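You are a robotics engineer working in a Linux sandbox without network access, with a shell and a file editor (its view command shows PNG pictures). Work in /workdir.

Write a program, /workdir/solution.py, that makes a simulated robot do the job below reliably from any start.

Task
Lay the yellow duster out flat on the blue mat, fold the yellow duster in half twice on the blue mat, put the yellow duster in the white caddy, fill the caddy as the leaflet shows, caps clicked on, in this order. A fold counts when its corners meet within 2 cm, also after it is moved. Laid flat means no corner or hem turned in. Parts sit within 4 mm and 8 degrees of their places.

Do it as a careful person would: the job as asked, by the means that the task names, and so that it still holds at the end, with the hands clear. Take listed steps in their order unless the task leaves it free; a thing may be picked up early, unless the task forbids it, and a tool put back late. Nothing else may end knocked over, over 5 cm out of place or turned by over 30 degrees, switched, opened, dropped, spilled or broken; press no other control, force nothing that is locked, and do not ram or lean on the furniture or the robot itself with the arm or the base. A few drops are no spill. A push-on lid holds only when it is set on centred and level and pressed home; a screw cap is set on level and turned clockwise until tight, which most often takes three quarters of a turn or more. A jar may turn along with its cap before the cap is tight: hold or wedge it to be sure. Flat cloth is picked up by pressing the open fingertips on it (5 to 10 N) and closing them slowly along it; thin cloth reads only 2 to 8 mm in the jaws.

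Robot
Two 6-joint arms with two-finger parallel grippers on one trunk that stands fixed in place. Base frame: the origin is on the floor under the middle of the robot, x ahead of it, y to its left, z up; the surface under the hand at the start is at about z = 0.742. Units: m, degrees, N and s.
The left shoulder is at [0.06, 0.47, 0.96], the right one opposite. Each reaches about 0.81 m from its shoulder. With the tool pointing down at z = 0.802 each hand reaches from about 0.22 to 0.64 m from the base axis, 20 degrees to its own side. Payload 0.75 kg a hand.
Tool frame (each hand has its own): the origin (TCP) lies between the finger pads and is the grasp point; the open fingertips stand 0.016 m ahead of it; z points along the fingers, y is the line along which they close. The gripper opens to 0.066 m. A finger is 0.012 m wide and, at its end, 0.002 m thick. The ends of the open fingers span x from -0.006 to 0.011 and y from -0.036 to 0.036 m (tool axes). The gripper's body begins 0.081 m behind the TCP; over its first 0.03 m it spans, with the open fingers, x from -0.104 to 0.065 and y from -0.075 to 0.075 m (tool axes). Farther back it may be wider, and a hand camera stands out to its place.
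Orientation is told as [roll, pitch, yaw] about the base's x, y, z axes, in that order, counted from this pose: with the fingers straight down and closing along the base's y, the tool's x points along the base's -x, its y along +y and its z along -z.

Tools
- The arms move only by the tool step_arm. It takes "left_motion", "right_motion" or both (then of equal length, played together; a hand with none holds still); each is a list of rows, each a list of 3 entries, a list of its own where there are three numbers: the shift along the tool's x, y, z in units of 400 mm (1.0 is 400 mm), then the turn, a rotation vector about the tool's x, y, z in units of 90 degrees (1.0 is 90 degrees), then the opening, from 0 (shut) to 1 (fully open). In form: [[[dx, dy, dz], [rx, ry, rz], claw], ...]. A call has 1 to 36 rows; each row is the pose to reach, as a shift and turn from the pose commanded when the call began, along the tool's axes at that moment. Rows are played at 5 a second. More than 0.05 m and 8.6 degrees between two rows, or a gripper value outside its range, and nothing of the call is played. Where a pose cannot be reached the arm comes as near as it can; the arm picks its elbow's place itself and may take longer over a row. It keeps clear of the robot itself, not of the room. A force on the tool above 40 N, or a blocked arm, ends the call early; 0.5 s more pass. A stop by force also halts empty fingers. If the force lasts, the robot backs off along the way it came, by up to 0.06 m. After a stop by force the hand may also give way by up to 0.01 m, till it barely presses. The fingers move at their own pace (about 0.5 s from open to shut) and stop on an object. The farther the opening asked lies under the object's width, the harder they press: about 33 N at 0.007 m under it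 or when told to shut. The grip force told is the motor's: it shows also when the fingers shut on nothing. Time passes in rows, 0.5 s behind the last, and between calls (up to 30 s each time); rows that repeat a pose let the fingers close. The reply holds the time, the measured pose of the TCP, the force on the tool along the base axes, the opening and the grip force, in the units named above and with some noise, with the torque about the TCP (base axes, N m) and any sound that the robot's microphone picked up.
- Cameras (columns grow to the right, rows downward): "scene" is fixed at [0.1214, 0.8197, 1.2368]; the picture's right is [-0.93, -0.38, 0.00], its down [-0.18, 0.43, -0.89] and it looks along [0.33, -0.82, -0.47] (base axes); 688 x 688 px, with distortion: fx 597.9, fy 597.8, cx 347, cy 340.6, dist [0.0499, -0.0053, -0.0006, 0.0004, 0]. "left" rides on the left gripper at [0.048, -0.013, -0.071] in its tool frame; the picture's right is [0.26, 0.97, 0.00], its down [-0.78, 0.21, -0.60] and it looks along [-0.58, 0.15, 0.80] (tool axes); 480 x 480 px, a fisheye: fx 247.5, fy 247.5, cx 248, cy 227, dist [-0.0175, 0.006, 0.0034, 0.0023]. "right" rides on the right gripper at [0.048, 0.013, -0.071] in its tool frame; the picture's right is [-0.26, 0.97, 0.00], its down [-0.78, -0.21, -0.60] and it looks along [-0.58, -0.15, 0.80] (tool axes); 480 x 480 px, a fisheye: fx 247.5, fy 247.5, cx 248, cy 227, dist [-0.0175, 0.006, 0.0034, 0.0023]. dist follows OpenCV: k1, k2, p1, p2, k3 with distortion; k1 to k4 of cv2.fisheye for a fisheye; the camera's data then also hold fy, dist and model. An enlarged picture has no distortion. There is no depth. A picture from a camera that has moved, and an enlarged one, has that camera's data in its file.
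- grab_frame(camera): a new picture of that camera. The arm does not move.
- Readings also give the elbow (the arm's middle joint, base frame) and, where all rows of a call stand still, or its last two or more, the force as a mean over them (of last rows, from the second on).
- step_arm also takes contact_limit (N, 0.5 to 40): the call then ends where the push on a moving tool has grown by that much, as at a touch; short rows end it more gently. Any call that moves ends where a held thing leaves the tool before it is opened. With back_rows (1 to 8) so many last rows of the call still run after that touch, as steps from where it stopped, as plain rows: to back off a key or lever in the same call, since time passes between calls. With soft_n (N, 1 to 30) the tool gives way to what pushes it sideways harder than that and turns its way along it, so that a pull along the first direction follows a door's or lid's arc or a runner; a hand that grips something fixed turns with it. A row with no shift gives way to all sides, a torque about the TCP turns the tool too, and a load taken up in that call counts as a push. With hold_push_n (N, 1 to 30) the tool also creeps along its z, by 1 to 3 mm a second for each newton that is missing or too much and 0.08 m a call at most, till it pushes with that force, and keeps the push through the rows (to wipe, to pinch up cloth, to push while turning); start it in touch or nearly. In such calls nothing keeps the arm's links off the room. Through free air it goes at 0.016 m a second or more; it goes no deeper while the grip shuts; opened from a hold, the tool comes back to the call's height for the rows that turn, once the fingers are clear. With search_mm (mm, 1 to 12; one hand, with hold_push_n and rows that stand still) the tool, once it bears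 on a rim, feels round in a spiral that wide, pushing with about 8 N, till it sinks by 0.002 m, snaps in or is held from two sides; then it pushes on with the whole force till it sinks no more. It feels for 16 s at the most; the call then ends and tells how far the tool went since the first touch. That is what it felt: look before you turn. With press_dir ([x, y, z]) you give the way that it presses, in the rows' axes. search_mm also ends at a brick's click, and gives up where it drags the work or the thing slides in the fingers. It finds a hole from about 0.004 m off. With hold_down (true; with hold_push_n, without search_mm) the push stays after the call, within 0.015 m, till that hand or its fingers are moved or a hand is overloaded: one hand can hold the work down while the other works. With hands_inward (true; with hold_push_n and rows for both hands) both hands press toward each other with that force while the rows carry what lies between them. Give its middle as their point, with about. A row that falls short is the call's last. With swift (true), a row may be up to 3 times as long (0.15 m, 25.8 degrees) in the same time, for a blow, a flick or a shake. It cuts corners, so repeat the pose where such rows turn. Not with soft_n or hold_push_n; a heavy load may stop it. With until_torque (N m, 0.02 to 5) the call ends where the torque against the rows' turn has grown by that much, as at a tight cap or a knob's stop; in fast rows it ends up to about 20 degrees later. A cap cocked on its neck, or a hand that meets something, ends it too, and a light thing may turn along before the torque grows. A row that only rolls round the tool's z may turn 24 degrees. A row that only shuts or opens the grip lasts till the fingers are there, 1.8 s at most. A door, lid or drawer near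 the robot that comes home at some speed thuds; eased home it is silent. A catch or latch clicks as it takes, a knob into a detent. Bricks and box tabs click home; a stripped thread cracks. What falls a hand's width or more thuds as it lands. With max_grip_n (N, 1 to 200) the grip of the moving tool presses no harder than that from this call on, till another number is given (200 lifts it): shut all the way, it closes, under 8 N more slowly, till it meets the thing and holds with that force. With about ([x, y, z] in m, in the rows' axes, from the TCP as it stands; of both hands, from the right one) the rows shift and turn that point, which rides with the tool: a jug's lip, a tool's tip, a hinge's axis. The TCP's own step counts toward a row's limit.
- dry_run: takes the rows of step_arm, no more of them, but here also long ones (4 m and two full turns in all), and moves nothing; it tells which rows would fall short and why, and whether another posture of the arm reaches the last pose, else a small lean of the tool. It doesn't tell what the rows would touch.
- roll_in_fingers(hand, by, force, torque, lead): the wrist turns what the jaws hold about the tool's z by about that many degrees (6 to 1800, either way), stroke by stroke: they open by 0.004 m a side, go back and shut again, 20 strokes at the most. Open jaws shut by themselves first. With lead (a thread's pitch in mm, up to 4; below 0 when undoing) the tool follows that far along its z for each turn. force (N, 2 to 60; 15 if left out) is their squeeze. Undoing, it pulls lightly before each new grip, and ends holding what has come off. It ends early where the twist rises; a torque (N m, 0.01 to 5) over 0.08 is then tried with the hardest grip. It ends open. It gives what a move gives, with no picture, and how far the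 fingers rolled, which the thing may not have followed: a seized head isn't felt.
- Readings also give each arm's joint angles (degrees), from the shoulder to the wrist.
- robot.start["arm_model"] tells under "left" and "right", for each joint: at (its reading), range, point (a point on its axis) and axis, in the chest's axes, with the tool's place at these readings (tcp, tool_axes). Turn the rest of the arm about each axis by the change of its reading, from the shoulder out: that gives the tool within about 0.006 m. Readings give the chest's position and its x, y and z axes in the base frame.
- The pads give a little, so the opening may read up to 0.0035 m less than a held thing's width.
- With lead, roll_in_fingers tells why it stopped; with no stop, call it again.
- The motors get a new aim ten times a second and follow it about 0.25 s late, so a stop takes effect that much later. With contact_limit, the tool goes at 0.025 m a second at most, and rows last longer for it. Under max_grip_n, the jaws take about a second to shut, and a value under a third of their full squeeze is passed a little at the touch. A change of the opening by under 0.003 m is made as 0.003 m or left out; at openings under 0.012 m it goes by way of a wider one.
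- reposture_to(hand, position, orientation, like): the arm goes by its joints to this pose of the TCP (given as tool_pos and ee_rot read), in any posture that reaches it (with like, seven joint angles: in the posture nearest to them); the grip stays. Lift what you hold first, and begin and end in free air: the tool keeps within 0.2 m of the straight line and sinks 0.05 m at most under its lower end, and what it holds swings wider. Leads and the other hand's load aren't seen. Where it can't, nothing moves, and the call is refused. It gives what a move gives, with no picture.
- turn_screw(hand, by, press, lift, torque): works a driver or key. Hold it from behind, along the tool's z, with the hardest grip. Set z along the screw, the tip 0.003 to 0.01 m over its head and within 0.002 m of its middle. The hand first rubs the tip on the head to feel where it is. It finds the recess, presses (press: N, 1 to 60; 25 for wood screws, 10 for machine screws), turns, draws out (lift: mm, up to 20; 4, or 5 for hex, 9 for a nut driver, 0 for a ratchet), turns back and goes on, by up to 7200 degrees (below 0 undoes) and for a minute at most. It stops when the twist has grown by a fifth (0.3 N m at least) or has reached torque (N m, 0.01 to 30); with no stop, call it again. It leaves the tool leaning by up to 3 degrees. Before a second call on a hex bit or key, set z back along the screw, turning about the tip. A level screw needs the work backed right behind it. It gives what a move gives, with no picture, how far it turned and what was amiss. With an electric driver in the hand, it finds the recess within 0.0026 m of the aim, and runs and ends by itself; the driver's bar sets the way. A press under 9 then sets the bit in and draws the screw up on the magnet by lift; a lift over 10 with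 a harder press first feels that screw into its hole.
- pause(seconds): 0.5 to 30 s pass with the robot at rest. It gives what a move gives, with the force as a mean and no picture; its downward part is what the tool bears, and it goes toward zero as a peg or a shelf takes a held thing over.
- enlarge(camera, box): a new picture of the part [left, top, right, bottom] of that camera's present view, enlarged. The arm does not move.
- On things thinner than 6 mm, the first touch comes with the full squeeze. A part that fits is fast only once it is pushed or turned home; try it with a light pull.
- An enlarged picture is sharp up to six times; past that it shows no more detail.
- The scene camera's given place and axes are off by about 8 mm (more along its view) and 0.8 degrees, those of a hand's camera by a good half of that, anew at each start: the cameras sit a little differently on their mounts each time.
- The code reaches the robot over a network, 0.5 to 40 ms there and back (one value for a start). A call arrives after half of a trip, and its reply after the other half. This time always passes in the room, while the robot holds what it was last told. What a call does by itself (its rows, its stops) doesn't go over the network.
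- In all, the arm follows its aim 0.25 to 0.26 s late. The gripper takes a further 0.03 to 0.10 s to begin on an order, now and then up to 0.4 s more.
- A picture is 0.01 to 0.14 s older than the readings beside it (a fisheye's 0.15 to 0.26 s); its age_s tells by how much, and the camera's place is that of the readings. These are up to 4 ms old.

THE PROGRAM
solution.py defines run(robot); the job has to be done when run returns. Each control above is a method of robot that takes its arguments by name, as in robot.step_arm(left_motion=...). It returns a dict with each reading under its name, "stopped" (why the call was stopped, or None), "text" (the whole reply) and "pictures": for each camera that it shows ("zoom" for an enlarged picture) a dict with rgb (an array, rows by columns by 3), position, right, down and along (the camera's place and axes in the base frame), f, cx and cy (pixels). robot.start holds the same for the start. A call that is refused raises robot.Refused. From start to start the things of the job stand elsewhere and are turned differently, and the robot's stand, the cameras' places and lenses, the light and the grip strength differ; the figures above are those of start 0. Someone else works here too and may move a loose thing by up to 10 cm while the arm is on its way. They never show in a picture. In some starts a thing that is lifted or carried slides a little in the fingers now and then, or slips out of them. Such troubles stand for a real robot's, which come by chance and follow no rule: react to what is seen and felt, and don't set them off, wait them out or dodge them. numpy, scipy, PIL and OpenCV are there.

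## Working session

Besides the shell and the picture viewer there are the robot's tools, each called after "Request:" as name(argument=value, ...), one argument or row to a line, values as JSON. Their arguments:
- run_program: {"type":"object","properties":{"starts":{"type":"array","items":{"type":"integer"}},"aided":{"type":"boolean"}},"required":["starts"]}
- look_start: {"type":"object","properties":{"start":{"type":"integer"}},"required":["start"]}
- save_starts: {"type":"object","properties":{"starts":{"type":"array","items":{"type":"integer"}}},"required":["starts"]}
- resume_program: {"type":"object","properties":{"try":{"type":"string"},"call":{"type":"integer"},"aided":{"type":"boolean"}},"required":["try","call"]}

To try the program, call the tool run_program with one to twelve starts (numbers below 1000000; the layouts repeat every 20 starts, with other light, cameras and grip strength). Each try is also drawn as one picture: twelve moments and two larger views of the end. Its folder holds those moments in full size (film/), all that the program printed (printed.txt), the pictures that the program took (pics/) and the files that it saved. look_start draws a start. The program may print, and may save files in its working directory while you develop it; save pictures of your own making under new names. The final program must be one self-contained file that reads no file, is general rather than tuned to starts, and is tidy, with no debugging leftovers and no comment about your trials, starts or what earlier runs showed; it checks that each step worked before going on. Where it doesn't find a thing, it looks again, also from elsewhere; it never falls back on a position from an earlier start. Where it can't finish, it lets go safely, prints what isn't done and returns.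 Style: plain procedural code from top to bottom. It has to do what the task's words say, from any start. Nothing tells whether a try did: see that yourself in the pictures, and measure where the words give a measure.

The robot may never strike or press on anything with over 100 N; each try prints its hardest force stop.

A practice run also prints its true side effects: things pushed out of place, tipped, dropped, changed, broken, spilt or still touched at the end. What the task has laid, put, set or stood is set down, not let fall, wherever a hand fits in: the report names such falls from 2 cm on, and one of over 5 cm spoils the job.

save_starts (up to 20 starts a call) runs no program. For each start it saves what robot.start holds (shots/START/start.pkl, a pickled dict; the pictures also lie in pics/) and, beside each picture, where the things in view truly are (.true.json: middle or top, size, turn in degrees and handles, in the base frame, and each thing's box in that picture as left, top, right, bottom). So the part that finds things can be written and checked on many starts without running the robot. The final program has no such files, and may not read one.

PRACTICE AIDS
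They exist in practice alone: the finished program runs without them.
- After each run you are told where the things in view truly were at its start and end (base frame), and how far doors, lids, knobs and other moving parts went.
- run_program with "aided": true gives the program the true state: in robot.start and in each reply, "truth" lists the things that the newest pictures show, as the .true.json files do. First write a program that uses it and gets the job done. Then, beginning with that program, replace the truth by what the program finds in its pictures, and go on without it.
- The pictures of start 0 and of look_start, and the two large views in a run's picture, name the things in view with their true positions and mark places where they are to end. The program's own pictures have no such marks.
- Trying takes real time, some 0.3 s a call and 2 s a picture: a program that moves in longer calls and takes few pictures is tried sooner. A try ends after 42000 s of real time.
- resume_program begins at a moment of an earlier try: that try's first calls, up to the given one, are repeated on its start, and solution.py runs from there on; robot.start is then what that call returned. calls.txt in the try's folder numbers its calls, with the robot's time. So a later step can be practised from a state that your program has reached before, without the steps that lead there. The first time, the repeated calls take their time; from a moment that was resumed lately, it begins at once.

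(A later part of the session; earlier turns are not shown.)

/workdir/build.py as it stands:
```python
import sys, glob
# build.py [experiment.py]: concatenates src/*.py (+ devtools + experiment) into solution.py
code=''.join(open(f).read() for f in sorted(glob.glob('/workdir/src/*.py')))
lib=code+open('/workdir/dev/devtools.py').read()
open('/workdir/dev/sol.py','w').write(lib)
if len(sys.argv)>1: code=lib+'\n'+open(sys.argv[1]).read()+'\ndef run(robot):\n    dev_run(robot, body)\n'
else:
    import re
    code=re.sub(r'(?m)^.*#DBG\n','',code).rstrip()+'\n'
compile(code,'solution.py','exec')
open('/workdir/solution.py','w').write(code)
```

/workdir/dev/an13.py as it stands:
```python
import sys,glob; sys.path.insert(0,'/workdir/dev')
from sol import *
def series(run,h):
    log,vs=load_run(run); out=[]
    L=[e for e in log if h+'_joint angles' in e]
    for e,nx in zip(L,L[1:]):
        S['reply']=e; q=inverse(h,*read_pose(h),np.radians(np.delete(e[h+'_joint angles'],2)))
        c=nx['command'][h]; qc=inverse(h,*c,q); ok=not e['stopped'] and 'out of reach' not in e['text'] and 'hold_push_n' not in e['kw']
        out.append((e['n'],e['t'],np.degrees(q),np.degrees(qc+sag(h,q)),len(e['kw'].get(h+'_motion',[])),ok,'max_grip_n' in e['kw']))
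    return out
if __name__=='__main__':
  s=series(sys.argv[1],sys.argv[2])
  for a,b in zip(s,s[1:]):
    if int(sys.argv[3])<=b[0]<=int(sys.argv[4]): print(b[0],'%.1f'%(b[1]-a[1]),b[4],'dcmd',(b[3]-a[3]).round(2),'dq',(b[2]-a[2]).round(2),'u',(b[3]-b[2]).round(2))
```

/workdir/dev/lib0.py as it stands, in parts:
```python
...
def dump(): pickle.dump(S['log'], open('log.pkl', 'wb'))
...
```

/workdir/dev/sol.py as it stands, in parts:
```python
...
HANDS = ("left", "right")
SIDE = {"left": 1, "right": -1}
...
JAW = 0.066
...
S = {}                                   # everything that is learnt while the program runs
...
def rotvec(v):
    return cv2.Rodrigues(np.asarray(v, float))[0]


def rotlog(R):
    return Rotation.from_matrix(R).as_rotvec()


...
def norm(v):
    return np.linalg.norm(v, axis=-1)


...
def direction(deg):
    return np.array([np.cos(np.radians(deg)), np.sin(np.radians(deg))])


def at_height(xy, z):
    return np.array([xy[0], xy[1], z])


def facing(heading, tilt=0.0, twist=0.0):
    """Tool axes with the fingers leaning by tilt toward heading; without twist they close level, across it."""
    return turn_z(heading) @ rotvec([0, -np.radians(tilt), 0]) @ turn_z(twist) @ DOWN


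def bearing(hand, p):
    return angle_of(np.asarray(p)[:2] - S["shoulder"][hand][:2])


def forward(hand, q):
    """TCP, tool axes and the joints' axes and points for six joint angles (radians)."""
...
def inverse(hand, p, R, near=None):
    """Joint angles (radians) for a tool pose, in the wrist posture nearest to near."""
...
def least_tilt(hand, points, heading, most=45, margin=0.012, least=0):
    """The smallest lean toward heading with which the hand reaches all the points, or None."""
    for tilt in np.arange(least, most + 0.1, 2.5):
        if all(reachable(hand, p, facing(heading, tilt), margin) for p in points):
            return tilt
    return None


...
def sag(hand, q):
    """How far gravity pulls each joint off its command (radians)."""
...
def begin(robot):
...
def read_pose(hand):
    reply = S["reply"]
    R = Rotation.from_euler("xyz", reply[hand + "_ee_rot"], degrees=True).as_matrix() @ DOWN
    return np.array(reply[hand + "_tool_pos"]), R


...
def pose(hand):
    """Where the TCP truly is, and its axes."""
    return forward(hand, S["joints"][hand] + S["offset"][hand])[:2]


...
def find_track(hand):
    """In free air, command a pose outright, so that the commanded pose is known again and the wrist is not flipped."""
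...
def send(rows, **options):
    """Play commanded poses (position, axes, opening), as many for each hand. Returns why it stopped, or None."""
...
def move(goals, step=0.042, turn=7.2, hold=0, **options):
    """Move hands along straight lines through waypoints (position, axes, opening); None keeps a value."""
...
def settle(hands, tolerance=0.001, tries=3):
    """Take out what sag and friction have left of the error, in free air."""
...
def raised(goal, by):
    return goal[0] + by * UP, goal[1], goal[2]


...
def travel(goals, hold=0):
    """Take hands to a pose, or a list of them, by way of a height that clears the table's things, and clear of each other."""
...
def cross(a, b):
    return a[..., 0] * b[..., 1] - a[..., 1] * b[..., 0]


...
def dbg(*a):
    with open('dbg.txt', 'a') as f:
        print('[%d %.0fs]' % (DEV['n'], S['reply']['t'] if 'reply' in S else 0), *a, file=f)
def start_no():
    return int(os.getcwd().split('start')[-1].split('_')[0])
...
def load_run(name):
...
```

```bash
cd /workdir && python3 dev/an13.py 028_start1301 right 0 200 | tail -32; cat runs/028_start1301/dbg.txt | tail -22
```

```text
60 1.3 4 dcmd [-0.01  1.1   0.55  0.31 -1.44 -0.54] dq [ 0.07  0.93 -0.27 -0.31 -1.16  0.46] u [ 0.26  0.81  0.49  0.13 -0.4  -0.29]
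61 1.6 5 dcmd [-0.01 -3.33 -0.86 -0.34  2.63  0.68] dq [ 0.01 -1.36 -0.28  0.07  2.33 -0.01] u [ 0.23 -1.16 -0.09 -0.27 -0.11  0.39]
63 1.3 3 dcmd [ 0.1   1.95  1.91 -0.08 -2.07  0.03] dq [ 0.12  0.22  0.9  -0.95 -1.21  1.04] u [ 0.22  0.57  0.91  0.6  -0.97 -0.61]
64 1.4 4 dcmd [-0.01  1.1   0.1   0.28 -1.2  -0.49] dq [-0.01  0.98  0.51  0.9  -1.8  -1.  ] u [ 0.22  0.69  0.5  -0.02 -0.36 -0.1 ]
65 1.3 4 dcmd [-0.01  2.13 -0.41  0.45 -2.06 -0.65] dq [-0.02  1.92 -0.02  0.94 -1.81 -0.98] u [ 0.24  0.89  0.11 -0.51 -0.61  0.23]
66 2.2 2 dcmd [ 0. -0. -0.  0.  0.  0.] dq [ 0.01  0.    0.35 -0.09 -1.04  0.05] u [ 0.23  0.89 -0.24 -0.42  0.44  0.18]
67 1.7 6 dcmd [ -0.16 -12.5    7.96  -0.36   3.94   0.86] dq [  0.03 -10.57   7.31  -0.74   4.25   0.92] u [ 0.04 -1.05  0.41 -0.05  0.13  0.12]
69 2.5 9 dcmd [ 17.09  -3.18 -19.03 -27.66  52.69  63.55] dq [ 16.92  -4.84 -18.17 -27.42  52.75  63.44] u [ 0.21  0.61 -0.45 -0.29  0.07  0.22]
71 3.5 14 dcmd [ -34.21   -0.      0.     52.85    0.   -125.56] dq [ -33.8     0.17   -0.55   52.13    0.37 -124.75] u [-0.2   0.44  0.11  0.43 -0.3  -0.59]
74 3.1 11 dcmd [  3.58 -55.39  56.39 -26.62  13.89  63.13] dq [  3.19 -54.52  56.22 -26.12  13.25  62.23] u [ 0.2  -0.43  0.28 -0.07  0.34  0.31]
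76 3.9 16 dcmd [ 0. -0. -0.  0. -0.  0.] dq [ 0.07 -0.02  0.06 -0.09  0.07  0.08] u [ 0.12 -0.4   0.22  0.02  0.27  0.24]
79 4.8 20 dcmd [ 0. -0. -0.  0. -0.  0.] dq [ 0.04 -0.13  0.15  0.   -0.03  0.04] u [ 0.09 -0.28  0.07  0.02  0.3   0.2 ]
81 3.8 16 dcmd [ 0. -0.  0.  0. -0.  0.] dq [ 0.01 -0.04  0.02  0.    0.02  0.01] u [ 0.08 -0.24  0.05  0.02  0.28  0.19]
84 3.4 13 dcmd [ 0. -0. -0.  0. -0.  0.] dq [ 0.03 -0.01  0.01  0.    0.    0.03] u [ 0.05 -0.23  0.04  0.02  0.27  0.17]
86 4.3 18 dcmd [ 0. -0.  0.  0. -0.  0.] dq [ 0.01 -0.04  0.02  0.    0.02  0.01] u [ 0.04 -0.19  0.02  0.02  0.25  0.16]
89 3.8 15 dcmd [ 0.  0.  0.  0. -0.  0.] dq [ 0.06  0.01 -0.03  0.    0.02  0.06] u [-0.02 -0.2   0.06  0.02  0.23  0.1 ]
91 3.0 12 dcmd [0. 0. 0. 0. 0. 0.] dq [0. 0. 0. 0. 0. 0.] u [-0.02 -0.2   0.06  0.02  0.23  0.1 ]
94 3.0 11 dcmd [ 30.42  51.76 -53.62 -22.9   -8.27  67.  ] dq [ 30.32  50.66 -52.54 -22.78  -8.44  66.99] u [ 0.07  0.9  -1.03 -0.1   0.4   0.11]
96 3.8 16 dcmd [ -33.44    0.      0.     46.09    0.   -134.73] dq [ -33.05    0.15   -0.37   45.47    0.03 -134.19] u [-0.31  0.76 -0.65  0.52  0.37 -0.42]
99 3.8 15 dcmd [  3.   -51.76  53.62 -23.2    8.27  67.72] dq [  2.53 -50.54  52.42 -22.6    8.63  67.  ] u [ 0.15 -0.47  0.55 -0.08  0.01  0.3 ]
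101 4.2 18 dcmd [ 0. -0. -0.  0. -0.  0.] dq [ 0.08 -0.04  0.08 -0.09  0.07  0.08] u [ 0.08 -0.42  0.47  0.02 -0.06  0.22]
104 3.9 15 dcmd [ 0. -0. -0.  0.  0.  0.] dq [ 0.02 -0.05  0.09 -0.   -0.04 -0.08] u [ 0.06 -0.37  0.38  0.02 -0.02  0.3 ]
106 3.8 16 dcmd [ 0. -0.  0.  0. -0.  0.] dq [ 0.01 -0.1   0.05  0.    0.05  0.01] u [ 0.05 -0.27  0.33  0.02 -0.07  0.3 ]
109 4.8 20 dcmd [ 0. -0. -0.  0. -0.  0.] dq [ 0.03 -0.01  0.01  0.    0.    0.03] u [ 0.03 -0.26  0.32  0.02 -0.07  0.27]
111 3.8 16 dcmd [ 0. -0.  0.  0. -0.  0.] dq [ 0.01 -0.04  0.02  0.    0.02  0.01] u [ 0.02 -0.22  0.3   0.02 -0.09  0.26]
114 3.4 13 dcmd [ 0. -0.  0.  0. -0.  0.] dq [ 0.03 -0.01 -0.01  0.    0.02  0.02] u [-0.01 -0.21  0.31  0.02 -0.11  0.24]
116 4.2 18 dcmd [ 0. -0.  0.  0. -0.  0.] dq [ 0.01 -0.02 -0.    0.    0.02  0.  ] u [-0.01 -0.19  0.31  0.02 -0.13  0.23]
119 3.8 15 dcmd [0. 0. 0. 0. 0. 0.] dq [0. 0. 0. 0. 0. 0.] u [-0.01 -0.19  0.31  0.02 -0.13  0.23]
121 3.0 12 dcmd [ 0. -0.  0.  0. -0.  0.] dq [ 0.03 -0.01 -0.01  0.    0.02  0.02] u [-0.04 -0.18  0.32  0.02 -0.15  0.21]
124 3.1 11 dcmd [ 30.44  51.77 -53.62 -22.9   -8.27  67.  ] dq [ 30.3   50.8  -52.69 -22.57  -8.47  67.19] u [ 0.1   0.79 -0.61 -0.31  0.05  0.02]
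126 3.8 16 dcmd [ -33.44    0.      0.     46.09    0.   -134.73] dq [ -33.12    0.23   -0.43   45.37    0.17 -134.11] u [-0.21  0.56 -0.18  0.42 -0.12 -0.59]
129 3.8 15 dcmd [  3.   -51.77  53.62 -23.2    8.27  67.72] dq [  2.85 -50.89  53.07 -22.9    8.04  67.26] u [-0.06 -0.32  0.37  0.12  0.12 -0.13]
[88 110s] located bottle 0.14 0.95 err [73.3, -192.1, -4.5] tilt 0.0/0
[93 117s] located bottle 0.14 0.66 err [29.4, -238.9, -4.5] tilt 0.0/0
[98 124s] located bottle 0.0 0.5 err [-516.8, -456.5, -4.5] tilt 0.0/0
[103 132s] located bottle 0.21 0.79 err [36.8, -8.0, -4.5] tilt 0.0/0
[108 139s] located bottle 0.0 0.5 err [-516.8, -456.5, -4.5] tilt 0.0/0
[113 148s] located bottle 0.14 0.58 err [26.7, -118.6, -4.5] tilt 0.0/0
[118 156s] located bottle 0.14 0.95 err [78.4, -190.0, -4.5] tilt 0.0/0
[123 162s] located bottle 0.18 0.66 err [43.3, -267.0, -4.5] tilt 0.0/0
[128 169s] located bottle 0.0 0.5 err [-516.8, -456.5, -4.5] tilt 0.0/0
[133 177s] located bottle 0.2 0.72 err [36.5, -7.1, -4.5] tilt 0.0/0
[133 177s] Traceback (most recent call last):
  File "solution.py", line 1858, in dev_run
    try: body(spy)
         ~~~~^^^^^
  File "solution.py", line 1936, in body
    fill_caddy()
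    ~~~~~~~~~~^^
  File "solution.py", line 1816, in fill_caddy
    raise GiveUp("the %s is not in its place" % name)
<run_path>.GiveUp: the bottle is not in its place

[133 177s] wall 367
```

```bash
cd /workdir && cat > dev/an14.py <<'E'
import sys,glob; sys.path.insert(0,'/workdir/dev')
from sol import *
rows=[]
for d in sorted(glob.glob('/workdir/runs/0[012][0789]_start*')):
    if not os.path.exists(d+'/log.pkl') or int(os.path.basename(d)[:3]) not in (9,10,27,28): continue
    log,st=pickle.load(open(d+'/log.pkl','rb')); S.clear(); S.update(st)
    for h in HANDS:
        L=[e for e in log if h+'_joint angles' in e]
        for i,(e,nx) in enumerate(zip(L,L[1:])):
            m=e['kw'].get(h+'_motion')
            if not m or len(m)<4 or e['stopped'] or 'out of reach' in e['text'] or 'contact_limit' in e['kw']: continue
            S['reply']=e; p,R=read_pose(h)
            if p[2]<0.80: continue
            q=inverse(h,p,R,np.radians(np.delete(e[h+'_joint angles'],2)))
            if q[4]<0.35: continue
            p0,R0=e['command'][h]
            qs=np.array([inverse(h,p0+R0@np.array(r[0])*0.4,R0@rotvec(np.array(r[1])*np.pi/2),q) for r in m])
            qc=qs[-1]; 
            if np.abs(qc-q).max()>0.08: continue
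            # last run of each joint
            dq=np.diff(qs,axis=0); hold=int((np.abs(dq[-1]).max()<1e-6)); k=len(dq)
            while k>1 and np.abs(dq[k-1]).max()<1e-6: k-=1
            last=dq[max(0,k-2):k]
            mono=(np.sign(last[0])==np.sign(last[-1]))
            rows.append(np.r_[int(d.split('start')[1]),SIDE[h],len(dq)-k,np.degrees(qc-q),np.degrees(sag(h,q)),np.degrees(last.sum(0))*mono,np.degrees(q)])
np.save('/workdir/dev/servo.npy',np.array(rows)); print(len(rows))
E
python3 build.py >/dev/null; python3 dev/an14.py; cat > dev/an15.py <<'E'
import numpy as np
np.set_printoptions(precision=3,suppress=True,linewidth=170)
A=np.load('/workdir/dev/servo.npy'); st,side,hold=A[:,:3].T; U,G,D,Q=A[:,3:9],A[:,9:15],A[:,15:21],A[:,21:27]
for j in range(6):
    k=(np.abs(D[:,j])>1.0)&(hold>=1); s=np.sign(D[k,j]); g=G[k,j]; u=U[k,j]
    X=np.c_[np.ones(k.sum()),g,s,s*np.abs(g)]
    c=np.linalg.lstsq(X,u,rcond=None)[0]; r=u-X@c
    for _ in range(3):
        w=np.abs(r)<2.5*r.std(); c=np.linalg.lstsq(X[w],u[w],rcond=None)[0]; r=u-X@c
    print(j,k.sum(),c,'rms',r[w].std().round(3),'g range',np.percentile(g,[5,50,95]))
    out=[]
    for a in np.unique(st):
        for sd in (1,-1):
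            m=(st[k]==a)&(side[k]==sd)&w
            if m.sum()>10: out.append([(r[m]*s[m]).mean(),r[m].mean(),(r[m]-(r[m]*s[m]).mean()*s[m]).std()])
    out=np.array(out); print('   per arm: friction sd',out[:,0].std().round(3),'bias sd',out[:,1].std().round(3),'rest',out[:,2].mean().round(3))
E
python3 dev/an15.py
```

```text
1575
0 824 [-0.009  0.     0.281  0.   ] rms 0.135 g range [0. 0. 0.]
   per arm: friction sd 0.048 bias sd 0.038 rest 0.125
1 849 [-0.05  -1.027  0.205  0.455] rms 0.197 g range [0.465 0.91  1.15 ]
   per arm: friction sd 0.063 bias sd 0.044 rest 0.182
2 979 [-0.061 -0.879 -0.5    1.594] rms 0.352 g range [0.577 0.606 0.64 ]
   per arm: friction sd 0.096 bias sd 0.092 rest 0.332
3 673 [0.027 0.    0.18  0.   ] rms 0.188 g range [0. 0. 0.]
   per arm: friction sd 0.057 bias sd 0.03 rest 0.17
4 1031 [ 0.057 -1.058  0.059  0.529] rms 0.262 g range [-0.027  0.086  0.183]
   per arm: friction sd 0.071 bias sd 0.084 rest 0.243
5 986 [-0.002  0.     0.332  0.   ] rms 0.21 g range [0. 0. 0.]
   per arm: friction sd 0.056 bias sd 0.06 rest 0.197
```

```bash
cd /workdir && cat > dev/an15.py <<'E'
import numpy as np
np.set_printoptions(precision=3,suppress=True,linewidth=170)
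A=np.load('/workdir/dev/servo.npy'); st,side,hold=A[:,:3].T; U,G,D,Q=A[:,3:9],A[:,9:15],A[:,15:21],A[:,21:27]
for j in range(6):
  print('joint',j)
  for hl in (0,1):
   out=[]
   for lo,hi in ((.2,.6),(.6,1.2),(1.2,2.5),(2.5,5),(5,30)):
    k=(np.abs(D[:,j])>lo)&(np.abs(D[:,j])<=hi)&((hold>=1)==hl); s=np.sign(D[k,j]); u=(U[k,j]+G[k,j])*s
    if k.sum()>5: out.append('%.1f-%.1f n%d %s'%(lo,hi,k.sum(),np.percentile(u,[15,50,85]).round(2)))
   print('  hold',hl,' | '.join(out))
k=(np.abs(D[:,1])>.6)
for lo,hi in ((.2,.5),(.5,.7),(.7,.9),(.9,1.05),(1.05,1.3)):
  for sg in (1,-1):
    m=k&(G[:,1]>lo)&(G[:,1]<hi)&(np.sign(D[:,1])==sg)
    if m.sum()>3: print(lo,hi,sg,m.sum(),np.percentile((U[m,1]+G[m,1]),[15,50,85]).round(2))
E
python3 dev/an15.py
```

```text
joint 0
  hold 0 0.2-0.6 n146 [0.2  0.39 0.64] | 0.6-1.2 n31 [0.16 0.3  0.5 ] | 1.2-2.5 n67 [0.26 0.4  0.95] | 2.5-5.0 n16 [-0.01  0.32  0.62] | 5.0-30.0 n89 [0.01 0.24 0.45]
  hold 1 0.2-0.6 n140 [0.13 0.27 0.4 ] | 0.6-1.2 n58 [0.14 0.27 0.38] | 1.2-2.5 n291 [0.18 0.31 0.41] | 2.5-5.0 n387 [0.11 0.27 0.43] | 5.0-30.0 n118 [0.03 0.25 0.42]
joint 1
  hold 0 0.2-0.6 n99 [0.52 0.71 0.92] | 0.6-1.2 n43 [0.64 0.79 0.92] | 1.2-2.5 n39 [0.33 0.49 0.75] | 2.5-5.0 n126 [0.51 0.73 1.  ] | 5.0-30.0 n65 [0.49 0.72 1.05]
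  hold 1 0.2-0.6 n52 [0.33 0.48 0.7 ] | 0.6-1.2 n193 [0.39 0.55 0.78] | 1.2-2.5 n266 [0.31 0.54 0.81] | 2.5-5.0 n304 [0.38 0.59 0.82] | 5.0-30.0 n218 [0.39 0.59 0.82]
joint 2
  hold 0 0.2-0.6 n30 [0.3  0.46 0.73] | 0.6-1.2 n104 [0.29 0.53 0.89] | 1.2-2.5 n28 [0.09 0.55 0.9 ] | 2.5-5.0 n51 [0.31 0.52 0.83] | 5.0-30.0 n141 [0.22 0.62 1.13]
  hold 1 0.2-0.6 n10 [0.09 0.18 0.41] | 0.6-1.2 n124 [0.21 0.38 0.61] | 1.2-2.5 n166 [0.13 0.43 0.7 ] | 2.5-5.0 n312 [0.11 0.42 0.83] | 5.0-30.0 n477 [0.08 0.5  0.91]
joint 3
  hold 0 0.2-0.6 n49 [-0.12  0.07  0.24] | 0.6-1.2 n16 [-0.27  0.09  0.58] | 1.2-2.5 n25 [-0.07  0.2   0.4 ]
  hold 1 0.2-0.6 n154 [-0.07  0.06  0.21] | 0.6-1.2 n101 [-0.01  0.12  0.26] | 1.2-2.5 n350 [-0.    0.17  0.36] | 2.5-5.0 n221 [-0.02  0.15  0.37] | 5.0-30.0 n80 [-0.1   0.35  0.61]
joint 4
  hold 0 0.2-0.6 n50 [-0.15  0.03  0.27] | 0.6-1.2 n58 [-0.21  0.1   0.49] | 1.2-2.5 n70 [-0.22  0.15  0.56] | 2.5-5.0 n15 [-0.29  0.02  0.37] | 5.0-30.0 n66 [-0.04  0.26  0.58]
  hold 1 0.2-0.6 n24 [-0.11  0.08  0.28] | 0.6-1.2 n46 [-0.18  0.07  0.28] | 1.2-2.5 n169 [-0.18  0.04  0.24] | 2.5-5.0 n188 [-0.1   0.11  0.37] | 5.0-30.0 n653 [-0.16  0.14  0.46]
joint 5
  hold 0 0.2-0.6 n130 [0.15 0.34 0.51] | 0.6-1.2 n10 [-0.02  0.28  0.64] | 1.2-2.5 n21 [-0.1   0.32  0.61] | 2.5-5.0 n40 [0.03 0.34 0.63] | 5.0-30.0 n160 [0.2  0.45 0.72]
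  hold 1 0.2-0.6 n29 [0.03 0.19 0.39] | 0.6-1.2 n72 [0.01 0.28 0.46] | 1.2-2.5 n74 [0.13 0.35 0.58] | 2.5-5.0 n231 [0.09 0.31 0.53] | 5.0-30.0 n661 [0.12 0.35 0.57]
0.2 0.5 1 14 [0.25 0.43 0.49]
0.2 0.5 -1 67 [-0.59 -0.43 -0.27]
0.5 0.7 1 64 [0.2  0.43 0.62]
0.5 0.7 -1 96 [-0.88 -0.66 -0.46]
0.7 0.9 1 135 [0.33 0.5  0.68]
0.7 0.9 -1 152 [-1.01 -0.75 -0.54]
0.9 1.05 1 286 [0.36 0.56 0.77]
0.9 1.05 -1 215 [-0.99 -0.7  -0.41]
1.05 1.3 1 213 [0.46 0.64 0.84]
1.05 1.3 -1 5 [-1.21 -1.09 -0.92]
```

```bash
cd /workdir && cat > dev/an16.py <<'E'
import sys,glob; sys.path.insert(0,'/workdir/dev')
from sol import *
from an13 import series
for run in ('028_start1301','028_start1200','028_start1414'):
    log,vs=load_run(run); h='right'
    s=series(run,h); E={e['n']:e for e in log}
    k=[e['n'] for e in log if 'max_grip_n' in e['kw'] and 'right_motion' in e['kw']][0]
    for a,b in zip(s,s[1:]):
        if k-3<=b[0]<=k+13: print(b[0],'%.1f'%(b[1]-a[1]),b[4],'dcmd',(b[3]-a[3]).round(1)[[0,1,2,4]],'dq',(b[2]-a[2]).round(2)[[0,1,2,4]],'u',(b[3]-b[2]).round(2)[[0,1,2,4]],'told',(np.array(E[b[0]][h+'_joint angles'])-E[a[0]][h+'_joint angles'])[[0,1,3,5]].round(1),E[b[0]][h+'_force'],E[b[0]][h+'_tool_pos'][2])
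    print()
E
python3 dev/an16.py
```

```text
46 1.7 5 dcmd [-0.1 11.1 -8.9 -3.2] dq [ 0.   11.03 -8.99 -2.71] u [ 0.14  0.73 -0.33 -0.3 ] told [ 0.  11.1 -9.  -2.7] [-4.7, -7.6, 1.4] 0.8007
47 0.7 1 dcmd [ 0.   0.1  0.9 -0.2] dq [-0.03 -0.01  0.51 -0.72] u [0.17 0.84 0.09 0.26] told [ 0.   0.   0.4 -0.7] [1.0, 0.9, 2.7] 0.7989
48 2.1 2 dcmd [ 0.  0. -0. -0.] dq [-0.06  0.05 -0.05  0.08] u [0.23 0.79 0.14 0.18] told [-0.1  0.   0.   0. ] [-1.3, -3.4, 3.9] 0.7985
49 3.8 16 dcmd [-33.6  -7.1   5.6   1.4] dq [-33.54  -6.89   5.57   1.96] u [ 0.15  0.56  0.18 -0.39] told [-33.6  -6.9   5.6   2. ] [-5.5, -2.7, 1.7] 0.8372
51 1.4 3 dcmd [-0.2 -1.8  2.4 -1.6] dq [-0.03 -0.08  1.97 -1.62] u [-0.05 -1.14  0.67 -0.35] told [ 0.1  0.   1.8 -1.5] [9.9, 5.7, -3.4] 0.8279
52 0.7 1 dcmd [ 0.6 -0.5  0.2 -0.2] dq [ 0.13 -0.42  0.28 -0.2 ] u [ 0.39 -1.25  0.54 -0.34] told [ 0.1 -0.5  0.5 -0.3] [9.3, 4.3, -4.6] 0.8314
53 0.8 1 dcmd [ 0.1 -0.1 -0.9  0. ] dq [ 0.06 -0.26  0.15 -0.2 ] u [ 0.42 -1.1  -0.53 -0.14] told [ 0.  -0.2 -0.1 -0.1] [1.1, -0.1, -5.6] 0.8339
54 1.3 4 dcmd [-0.   2.4  0.6 -1.2] dq [ 0.02  0.49 -0.03 -1.25] u [ 0.39  0.8   0.06 -0.08] told [ 0.1  0.5  0.  -1.3] [-2.2, -1.6, 2.0] 0.8313
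55 1.6 5 dcmd [-0.  -3.3 -0.9  2.6] dq [ 0.02 -1.15 -0.75  2.82] u [ 0.35 -1.3  -0.09 -0.26] told [ 0.  -1.2 -0.6  2.7] [1.8, -0.2, -4.8] 0.8437
57 1.3 3 dcmd [ 0.   2.   1.6 -1.9] dq [ 0.02 -0.04  1.29 -1.78] u [ 0.34  0.78  0.25 -0.34] told [ 0.  -0.1  1.4 -1.8] [0.1, 0.4, 1.6] 0.8391
58 0.7 1 dcmd [-0.   0.7 -1.  -0. ] dq [ 0.01  0.63 -0.23 -0.19] u [ 0.33  0.81 -0.54 -0.16] told [ 0.   0.7 -0.4  0. ] [-8.7, -4.3, 1.1] 0.8337
59 0.8 1 dcmd [ 0.   0.  -0.1  0.3] dq [-0.01  0.16 -0.3   0.28] u [ 0.34  0.64 -0.34 -0.12] told [ 0.   0.2 -0.3  0.2] [-8.3, -4.3, -0.6] 0.8332
60 1.3 4 dcmd [-0.   1.1  0.6 -1.4] dq [ 0.07  0.93 -0.27 -1.16] u [ 0.26  0.81  0.49 -0.4 ] told [ 0.   0.9 -0.2 -1.3] [-1.4, -1.1, 3.2] 0.8269
61 1.6 5 dcmd [-0.  -3.3 -0.9  2.6] dq [ 0.01 -1.36 -0.28  2.33] u [ 0.23 -1.16 -0.09 -0.11] told [ 0.1 -1.3 -0.4  2.4] [2.9, 2.1, -4.1] 0.8395

46 3.7 15 dcmd [ 45.4  53.2 -31.6 -44.6] dq [ 45.06  52.28 -31.8  -44.58] u [0.18 0.57 0.25 0.01] told [ 45.   52.4 -31.9 -44.5] [-1.1, -1.1, 1.8] 0.8673
48 1.6 5 dcmd [ 0.2  8.9 -3.3 -6.6] dq [ 0.09  8.85 -2.68 -6.27] u [ 0.24  0.61 -0.34 -0.34] told [ 0.1  8.8 -2.6 -6.3] [-3.3, -7.2, 2.0] 0.8007
49 1.9 2 dcmd [0. 0. 0. 0.] dq [ 0.03  0.07 -0.13 -0.64] u [ 0.21  0.54 -0.21  0.3 ] told [ 0.1  0.1 -0.2 -0.6] [0.0, -1.2, 0.5] 0.8017
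50 3.6 15 dcmd [-36.5 -12.5  15.3  -2.5] dq [-36.23 -12.57  14.72  -2.05] u [-0.09  0.64  0.35 -0.1 ] told [-36.3 -12.6  14.8  -2.2] [1.0, 0.8, 2.2] 0.8438
52 1.2 3 dcmd [-0.1 -4.   7.  -7.9] dq [-0.03 -2.32  6.83 -7.61] u [-0.16 -1.04  0.54 -0.38] told [ 0.  -2.3  6.8 -7.4] [7.1, 4.0, -3.4] 0.8374
53 0.7 1 dcmd [ 0.5 -0.4  0.  -0.2] dq [ 0.18 -0.42  0.07 -0.25] u [ 0.17 -1.04  0.48 -0.36] told [ 0.2 -0.5  0.1 -0.4] [7.5, 3.3, -3.6] 0.8414
54 1.4 4 dcmd [-0.   2.5  0.4 -1.5] dq [ 0.01  0.97  0.53 -2.2 ] u [0.16 0.49 0.3  0.3 ] told [ 0.   1.   0.4 -2.1] [1.4, 1.1, 1.2] 0.8327
55 1.3 4 dcmd [-0.   2.4  0.4 -2.7] dq [ 0.02  2.18  0.4  -2.68] u [0.13 0.66 0.35 0.24] told [ 0.   2.2  0.5 -2.7] [2.3, 0.3, 2.4] 0.8141
56 1.1 2 dcmd [ 0. -0. -0. -0.] dq [0.   0.09 0.04 0.37] u [ 0.13  0.58  0.31 -0.14] told [0.  0.1 0.  0.4] [-1.5, -0.6, 1.3] 0.8124
57 1.7 6 dcmd [ -0.2 -10.9   1.4   8.6] dq [ 0.01 -9.5   1.42  8.08] u [-0.04 -0.8   0.29  0.39] told [ 0.1 -9.5  1.4  8. ] [6.2, 2.3, -2.3] 0.8799
59 2.9 11 dcmd [ 16.5   1.9 -27.4  49.3] dq [ 16.25   0.72 -26.85  49.7 ] u [ 0.21  0.42 -0.27 -0.05] told [ 16.2   0.7 -26.7  49.7] [-6.5, -6.2, -1.9] 0.9942
61 4.2 18 dcmd [-32.5   0.    0.    0. ] dq [-32.08  -0.18   0.25  -0.16] u [-0.2   0.61 -0.52  0.11] told [-32.1  -0.2   0.2  -0.2] [-9.1, -0.6, -1.8] 0.992

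53 1.7 5 dcmd [ 0.1  8.9 -3.2 -6.7] dq [ 0.05  9.17 -3.09 -6.07] u [ 0.26  0.5  -0.19 -0.13] told [ 0.   9.1 -3.1 -6.1] [-3.0, -5.9, 2.1] 0.8058
54 0.7 1 dcmd [ 0.  -1.1  1.  -0. ] dq [ 0.01  0.08  0.03 -0.01] u [ 0.26 -0.72  0.79 -0.12] told [0.  0.1 0.  0. ] [3.1, 5.9, -2.1] 0.8048
55 0.7 1 dcmd [ 0.  -0.2  0.3 -0. ] dq [-0.01 -0.07  0.27  0.1 ] u [ 0.27 -0.87  0.8  -0.22] told [0.  0.  0.3 0. ] [3.7, 6.1, -2.3] 0.8037
56 2.0 2 dcmd [ 0. -0. -0. -0.] dq [ 0.02  0.01  0.49 -0.39] u [ 0.24 -0.89  0.31  0.16] told [ 0.  -0.1  0.5 -0.4] [2.8, 5.7, 0.5] 0.8012
57 3.9 17 dcmd [-47.  -17.   25.6  -7.1] dq [-46.89 -18.39  25.56  -6.58] u [ 0.09  0.47  0.31 -0.38] told [-46.8 -18.3  25.5  -6.4] [-1.7, 0.5, 2.0] 0.8406
59 1.0 1 dcmd [-0.6  0.4  0.9 -1.3] dq [-0.24  0.42  0.56 -1.37] u [-0.26  0.46  0.6  -0.33] told [-0.3  0.4  0.7 -1.6] [0.3, 0.2, 1.3] 0.8359
60 0.7 1 dcmd [ 0.  -1.1  0.1 -0.2] dq [-0.03 -0.01  0.23 -0.23] u [-0.24 -0.69  0.44 -0.3 ] told [ 0.   0.   0.1 -0.1] [3.7, 0.4, -1.6] 0.835
61 0.8 1 dcmd [ 0.  -0.1 -0.9  0. ] dq [ 0.02 -0.04 -0.04 -0.33] u [-0.26 -0.79 -0.45  0.03] told [ 0.  -0.1  0.  -0.4] [-1.3, 0.1, -3.2] 0.8361
62 1.3 4 dcmd [ 0.   2.4  1.2 -1.6] dq [-0.02  1.17  0.09 -1.05] u [-0.23  0.42  0.64 -0.54] told [ 0.   1.2  0.2 -1. ] [-0.2, 0.1, 2.6] 0.8267
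63 1.3 4 dcmd [ 0.   2.5  0.4 -2.9] dq [-0.02  2.26  0.62 -3.17] u [-0.21  0.64  0.44 -0.22] told [ 0.   2.3  0.5 -3.1] [1.1, 0.1, 2.3] 0.8079
64 1.7 2 dcmd [ 0. -0. -0.  0.] dq [-0.01  0.04  0.17 -0.32] u [-0.21  0.6   0.27  0.1 ] told [ 0.   0.   0.2 -0.5] [1.9, 0.7, 1.2] 0.8071
65 1.7 6 dcmd [ -0.1 -11.    0.3   9.3] dq [ 0.03 -9.49  0.51  9.55] u [-0.34 -0.92  0.03 -0.1 ] told [ 0.  -9.5  0.5  9.7] [1.6, -0.3, -3.2] 0.8736
67 3.0 11 dcmd [ 18.6  -2.6 -20.8  43.8] dq [ 18.14  -4.26 -20.13  43.32] u [ 0.11  0.7  -0.68  0.35] told [ 18.1  -4.3 -20.   43.2] [-5.5, -3.4, -1.3] 0.9955
69 4.2 18 dcmd [-35.2   0.   -0.    0. ] dq [-34.91  -0.01   0.18  -0.1 ] u [-0.2   0.72 -0.87  0.46] told [-34.9   0.    0.1  -0.1] [-6.7, 1.5, -1.6] 0.9938
```

```bash
cd /workdir && cp -r src dev/src_028 && cat > dev/e10.py <<'E'
def fr(hand, q):
    g = np.abs(sag(hand, q))
    return np.radians([0.28, 0.25, 0.5, 0.12, 0.15, 0.33]) + [0, 0.5, 0, 0, 0, 0] * g
def steer(hand, goal, point, mode):
    p, R, opening = goal
    q = S["joints"][hand]; true = q + S["offset"][hand]
    def off(x):
        a, B = forward(hand, x)[:2]
        return np.r_[(p + R @ point - a - B @ point) / 0.0003, rotlog(R @ B.T) / np.radians(1.5)]
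    e = off(true); J = np.array([(e - off(true + 1e-5 * d)) / 1e-5 for d in np.eye(6)]).T
    for free in ([1, 3, 4, 5], [0, 1, 2, 3, 4, 5])[mode:]:
        step = np.zeros(6); step[free] = np.linalg.lstsq(J[:, free], e, rcond=None)[0]
        if norm(e - J @ step) < 1.4: break
    u = inverse(hand, *S["command"][hand], q) + sag(hand, q) - q
    s = np.sign(step) * (np.abs(step) > np.radians(0.05))
    u = np.where(s == 0, 0.5 * u, s * np.maximum(s * u, fr(hand, q)))
    send({hand: [(*forward(hand, q + step - sag(hand, q) + u)[:2], opening)]})
    return len(free)
def body(robot):
    begin(robot); S['mat'] = np.array([0.5, 0, 0.]); hand = 'right'; find_track(hand)
    rng = np.random.default_rng(start_no()); pt = np.array([0.02, 0, 0.05]); res = []
    for i in range(8):
        mode = i % 4
        xy = np.array([rng.uniform(.55, .68), rng.uniform(-.3, -.15)]); b = bearing(hand, xy) + rng.uniform(-20, 20)
        tilt = least_tilt(hand, [at_height(xy, .83), at_height(xy, .9)], b, 60, .012, 20)
        g = (at_height(xy, 0.86), facing(b, tilt), JAW)
        travel({hand: raised(g, 0.01)}, hold=1)
        out = []
        for z in (0, 0, -.004, -.008, -.012, -.016, -.02):
            goal = raised(g, z)
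            if mode < 2: n = steer(hand, goal, pt, mode); S['aim'][hand] = goal
            elif mode == 2:
                move({hand: goal}, step=0.004)
                if z == 0: settle([hand], 0.0007, 1)
            elif z == 0 and not out: move({hand: goal})
            else: send({hand: [(*S['command'][hand], JAW)] * 3})
            a, B = pose(hand); e = ((raised(g, 0) if mode == 3 else goal)[0] + goal[1] @ pt - a - B @ pt) * 1000; d = direction(bearing(hand, xy))
            out.append([e[:2] @ d, cross(d, e[:2]), e[2], np.degrees(norm(rotlog(goal[1] @ B.T)))])
        res.append((mode, np.array(out))); dbg(mode, tilt, np.array(out).T.round(1).tolist())
    pickle.dump(res, open('res.pkl', 'wb'))
E
python3 build.py dev/e10.py
```

```text
(no output)
```

Request:
run_program(
  starts=[2000,2001,2004],
)

```text
start 2000: the program ran to its end; ended at 71 s after 69 calls; force stops 0; side effects: none; picture: runs/029_start2000/film.png
truly, at the start (base frame, m): yellow duster middle [0.327, 0.369, 0.758], its own corners [[0.385, 0.414, 0.741], [0.435, 0.328, 0.741], [0.224, 0.361, 0.745], [0.305, 0.459, 0.746]], 26% lying open; blue mat top [0.466, 0.01, 0.742], turned -90.0 degrees; white caddy top [0.419, -0.325, 0.745], turned -90.0 degrees; screen mist bottle middle [0.575, 0.375, 0.79], turned 123.0 degrees; swab tube middle [0.727, 0.25, 0.781], turned -96.0 degrees; lens brush middle [0.638, 0.394, 0.783], turned -24.0 degrees; air blower middle [0.509, 0.355, 0.797], turned -179.0 degrees; bottle cap middle [0.666, 0.273, 0.755], turned -170.0 degrees; tube cap middle [0.523, 0.292, 0.747], turned -34.0 degrees; white caddy middle [0.456, -0.325, 0.755], turned -90.0 degrees
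truly, at the end (base frame, m): yellow duster middle [0.327, 0.369, 0.758], its own corners [[0.385, 0.414, 0.741], [0.435, 0.328, 0.741], [0.224, 0.361, 0.745], [0.305, 0.459, 0.746]], 26% lying open; blue mat top [0.466, 0.01, 0.742], turned -90.0 degrees; white caddy top [0.419, -0.325, 0.745], turned -90.0 degrees; screen mist bottle middle [0.575, 0.375, 0.79], turned 123.0 degrees; swab tube middle [0.727, 0.25, 0.781], turned -96.0 degrees; lens brush middle [0.638, 0.394, 0.783], turned -24.0 degrees; air blower middle [0.509, 0.355, 0.797], turned -179.0 degrees; bottle cap middle [0.666, 0.273, 0.755], turned -170.0 degrees; tube cap middle [0.523, 0.292, 0.747], turned -34.0 degrees; white caddy middle [0.456, -0.325, 0.755], turned -90.0 degrees; cleaning kit leaflet middle [0.816, -0.075, 0.873], turned -91.0 degrees; green plug middle [0.58, -0.52, 0.745], turned -90.0 degrees; green lead middle [0.446, -0.52, 0.742]; orange plug middle [0.577, -0.565, 0.744], turned -90.0 degrees; orange lead middle [0.446, -0.565, 0.742]

start 2001: the program ran to its end; ended at 72 s after 69 calls; force stops 0; side effects: none; picture: runs/029_start2001/film.png
truly, at the start (base frame, m): yellow duster middle [0.426, 0.451, 0.761], its own corners [[0.469, 0.486, 0.741], [0.521, 0.429, 0.743], [0.393, 0.472, 0.794], [0.363, 0.538, 0.742]], 19% lying open; blue mat top [0.566, 0.11, 0.742], turned -90.0 degrees; white caddy top [0.519, -0.225, 0.745], turned -90.0 degrees; screen mist bottle middle [0.572, 0.397, 0.79], turned 58.0 degrees; swab tube middle [0.649, 0.429, 0.781], turned -156.0 degrees; lens brush middle [0.647, 0.492, 0.783], turned -173.0 degrees; air blower middle [0.758, 0.528, 0.797], turned -164.0 degrees; bottle cap middle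 [0.671, 0.367, 0.755], turned 152.0 degrees; tube cap middle [0.742, 0.429, 0.747], turned -61.0 degrees; white caddy middle [0.556, -0.225, 0.755], turned -90.0 degrees
truly, at the end (base frame, m): yellow duster middle [0.426, 0.451, 0.761], its own corners [[0.469, 0.486, 0.741], [0.521, 0.429, 0.743], [0.393, 0.472, 0.794], [0.363, 0.538, 0.742]], 19% lying open; blue mat top [0.566, 0.11, 0.742], turned -90.0 degrees; white caddy top [0.519, -0.225, 0.745], turned -90.0 degrees; screen mist bottle middle [0.572, 0.397, 0.79], turned 58.0 degrees; swab tube middle [0.649, 0.429, 0.781], turned -156.0 degrees; lens brush middle [0.647, 0.492, 0.783], turned -173.0 degrees; air blower middle [0.758, 0.528, 0.797], turned -164.0 degrees; bottle cap middle [0.671, 0.367, 0.755], turned 152.0 degrees; tube cap middle [0.742, 0.429, 0.747], turned -61.0 degrees; white caddy middle [0.556, -0.225, 0.755], turned -90.0 degrees; green plug middle [0.68, -0.42, 0.745], turned -90.0 degrees; green lead middle [0.546, -0.421, 0.742]; orange plug middle [0.677, -0.465, 0.744], turned -90.0 degrees; orange lead middle [0.546, -0.465, 0.742]; cleaning kit leaflet middle [0.92, 0.08, 0.873], turned -91.0 degrees; yellow plug middle [0.678, -0.51, 0.745], turned -90.0 degrees

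start 2004: the program ran to its end; ended at 72 s after 68 calls; force stops 0; side effects: none; picture: runs/029_start2004/film.png
truly, at the start (base frame, m): yellow duster middle [0.377, 0.344, 0.763], its own corners [[0.417, 0.397, 0.741], [0.471, 0.322, 0.741], [0.352, 0.367, 0.794], [0.338, 0.429, 0.741]], 18% lying open; blue mat top [0.516, 0.01, 0.742], turned -90.0 degrees; white caddy top [0.469, -0.325, 0.745], turned -90.0 degrees; screen mist bottle middle [0.608, 0.275, 0.79], turned 16.0 degrees; swab tube middle [0.449, 0.261, 0.781], turned 13.0 degrees; lens brush middle [0.52, 0.33, 0.783], turned -29.0 degrees; air blower middle [0.712, 0.345, 0.797], turned 56.0 degrees; bottle cap middle [0.636, 0.366, 0.755], turned 69.0 degrees; tube cap middle [0.582, 0.41, 0.747], turned -145.0 degrees
truly, at the end (base frame, m): yellow duster middle [0.377, 0.344, 0.763], its own corners [[0.417, 0.397, 0.741], [0.471, 0.322, 0.741], [0.352, 0.367, 0.794], [0.338, 0.429, 0.741]], 18% lying open; blue mat top [0.516, 0.01, 0.742], turned -90.0 degrees; white caddy top [0.469, -0.325, 0.745], turned -90.0 degrees; screen mist bottle middle [0.608, 0.275, 0.79], turned 16.0 degrees; swab tube middle [0.449, 0.261, 0.781], turned 13.0 degrees; lens brush middle [0.52, 0.33, 0.783], turned -29.0 degrees; air blower middle [0.712, 0.345, 0.797], turned 56.0 degrees; bottle cap middle [0.636, 0.366, 0.755], turned 69.0 degrees; tube cap middle [0.582, 0.41, 0.747], turned -145.0 degrees; white caddy middle [0.506, -0.325, 0.755], turned -90.0 degrees; green plug middle [0.63, -0.52, 0.745], turned -90.0 degrees; green lead middle [0.496, -0.52, 0.742]; orange plug middle [0.627, -0.565, 0.744], turned -90.0 degrees; orange lead middle [0.496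, -0.565, 0.742]; green plug middle [0.362, -0.52, 0.745], turned -90.0 degrees; yellow plug middle [0.628, -0.61, 0.745], turned -90.0 degrees
```

```bash
cd /workdir && cat > dev/an17.py <<'E'
import pickle,glob,sys,numpy as np
np.set_printoptions(precision=1,suppress=True,linewidth=170)
R=[r for f in glob.glob('/workdir/runs/%s_*/res.pkl'%sys.argv[1]) for r in pickle.load(open(f,'rb'))]
for m in sorted(set(r[0] for r in R)):
    A=np.array([r[1] for r in R if r[0]==m]); print('mode',m)
    for k,n in enumerate(('radial','tang','z','ang')): print('  ',n,np.sqrt((A[:,:,k]**2).mean(0)),'max',np.abs(A[:,1:,k]).max().round(1))
E
python3 dev/an17.py 029; head -4 runs/029_start2000/dbg.txt
```

```text
mode 0
   radial [1.1 1.1 1.4 1.1 1.2 1.  0.7] max 2.7
   tang [0.4 0.5 1.  0.7 0.9 0.9 0.9] max 2.2
   z [3.  2.5 2.4 3.  2.5 1.2 2.1] max 5.8
   ang [0.8 0.9 0.7 1.  1.2 0.9 1.1] max 2.0
mode 1
   radial [1.1 1.1 1.5 1.  1.3 1.4 1.4] max 3.4
   tang [0.7 0.8 0.6 1.  0.8 1.1 0.8] max 1.8
   z [4.1 2.2 3.  2.1 2.6 2.8 1.8] max 5.2
   ang [0.3 0.3 0.4 0.4 0.4 0.5 0.3] max 0.7
mode 2
   radial [1.3 1.2 0.8 0.5 1.2 0.6 0.9] max 2.0
   tang [1.1 1.  1.  1.  1.  1.  1.5] max 2.7
   z [1.9 2.3 0.9 1.  1.7 1.  1.3] max 5.0
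   ang [0.4 0.3 0.3 0.3 0.4 0.4 0.4] max 0.6
mode 3
   radial [1.1 1.3 1.2 1.  1.  1.  1. ] max 2.0
   tang [2.8 2.8 2.8 2.8 2.8 2.9 2.9] max 6.5
   z [1.2 1.3 1.6 1.8 2.  2.2 2.4] max 3.1
   ang [0.4 0.3 0.3 0.3 0.3 0.3 0.3] max 0.5
[9 9s] 0 20.0 [[0.9, 0.5, 0.4, -0.7, 0.7, -1.1, 0.7], [-0.3, 0.2, 0.1, 0.0, -0.7, -0.5, 1.0], [4.1, 2.8, 1.6, 1.1, 2.2, -0.1, 1.5], [1.1, 1.0, 1.1, 1.0, 1.5, 1.2, 1.5]]
[17 16s] 1 20.0 [[1.6, -1.3, -1.9, -0.5, 1.4, -0.9, 0.1], [0.4, 0.2, 0.0, 0.9, 1.0, -0.6, 0.2], [4.1, -2.4, 1.4, -0.2, 4.2, 0.6, 2.8], [0.3, 0.0, 0.3, 0.4, 0.5, 0.5, 0.2]]
[27 27s] 2 27.5 [[-1.4, 1.2, 1.6, 0.9, 0.6, 0.7, 1.9], [-2.7, -1.6, 0.0, 0.1, 0.2, -0.6, -0.4], [-0.3, 1.8, 0.7, 0.2, -0.2, -0.3, 1.8], [0.3, 0.3, 0.4, 0.3, 0.3, 0.3, 0.5]]
[35 37s] 3 20.0 [[-1.3, -1.2, -0.8, -0.6, -0.3, -0.1, 0.1], [0.5, 0.5, 0.7, 0.9, 0.9, 0.9, 1.0], [0.6, 1.0, 1.3, 1.6, 2.0, 2.3, 2.5], [0.5, 0.4, 0.4, 0.4, 0.4, 0.4, 0.4]]
```

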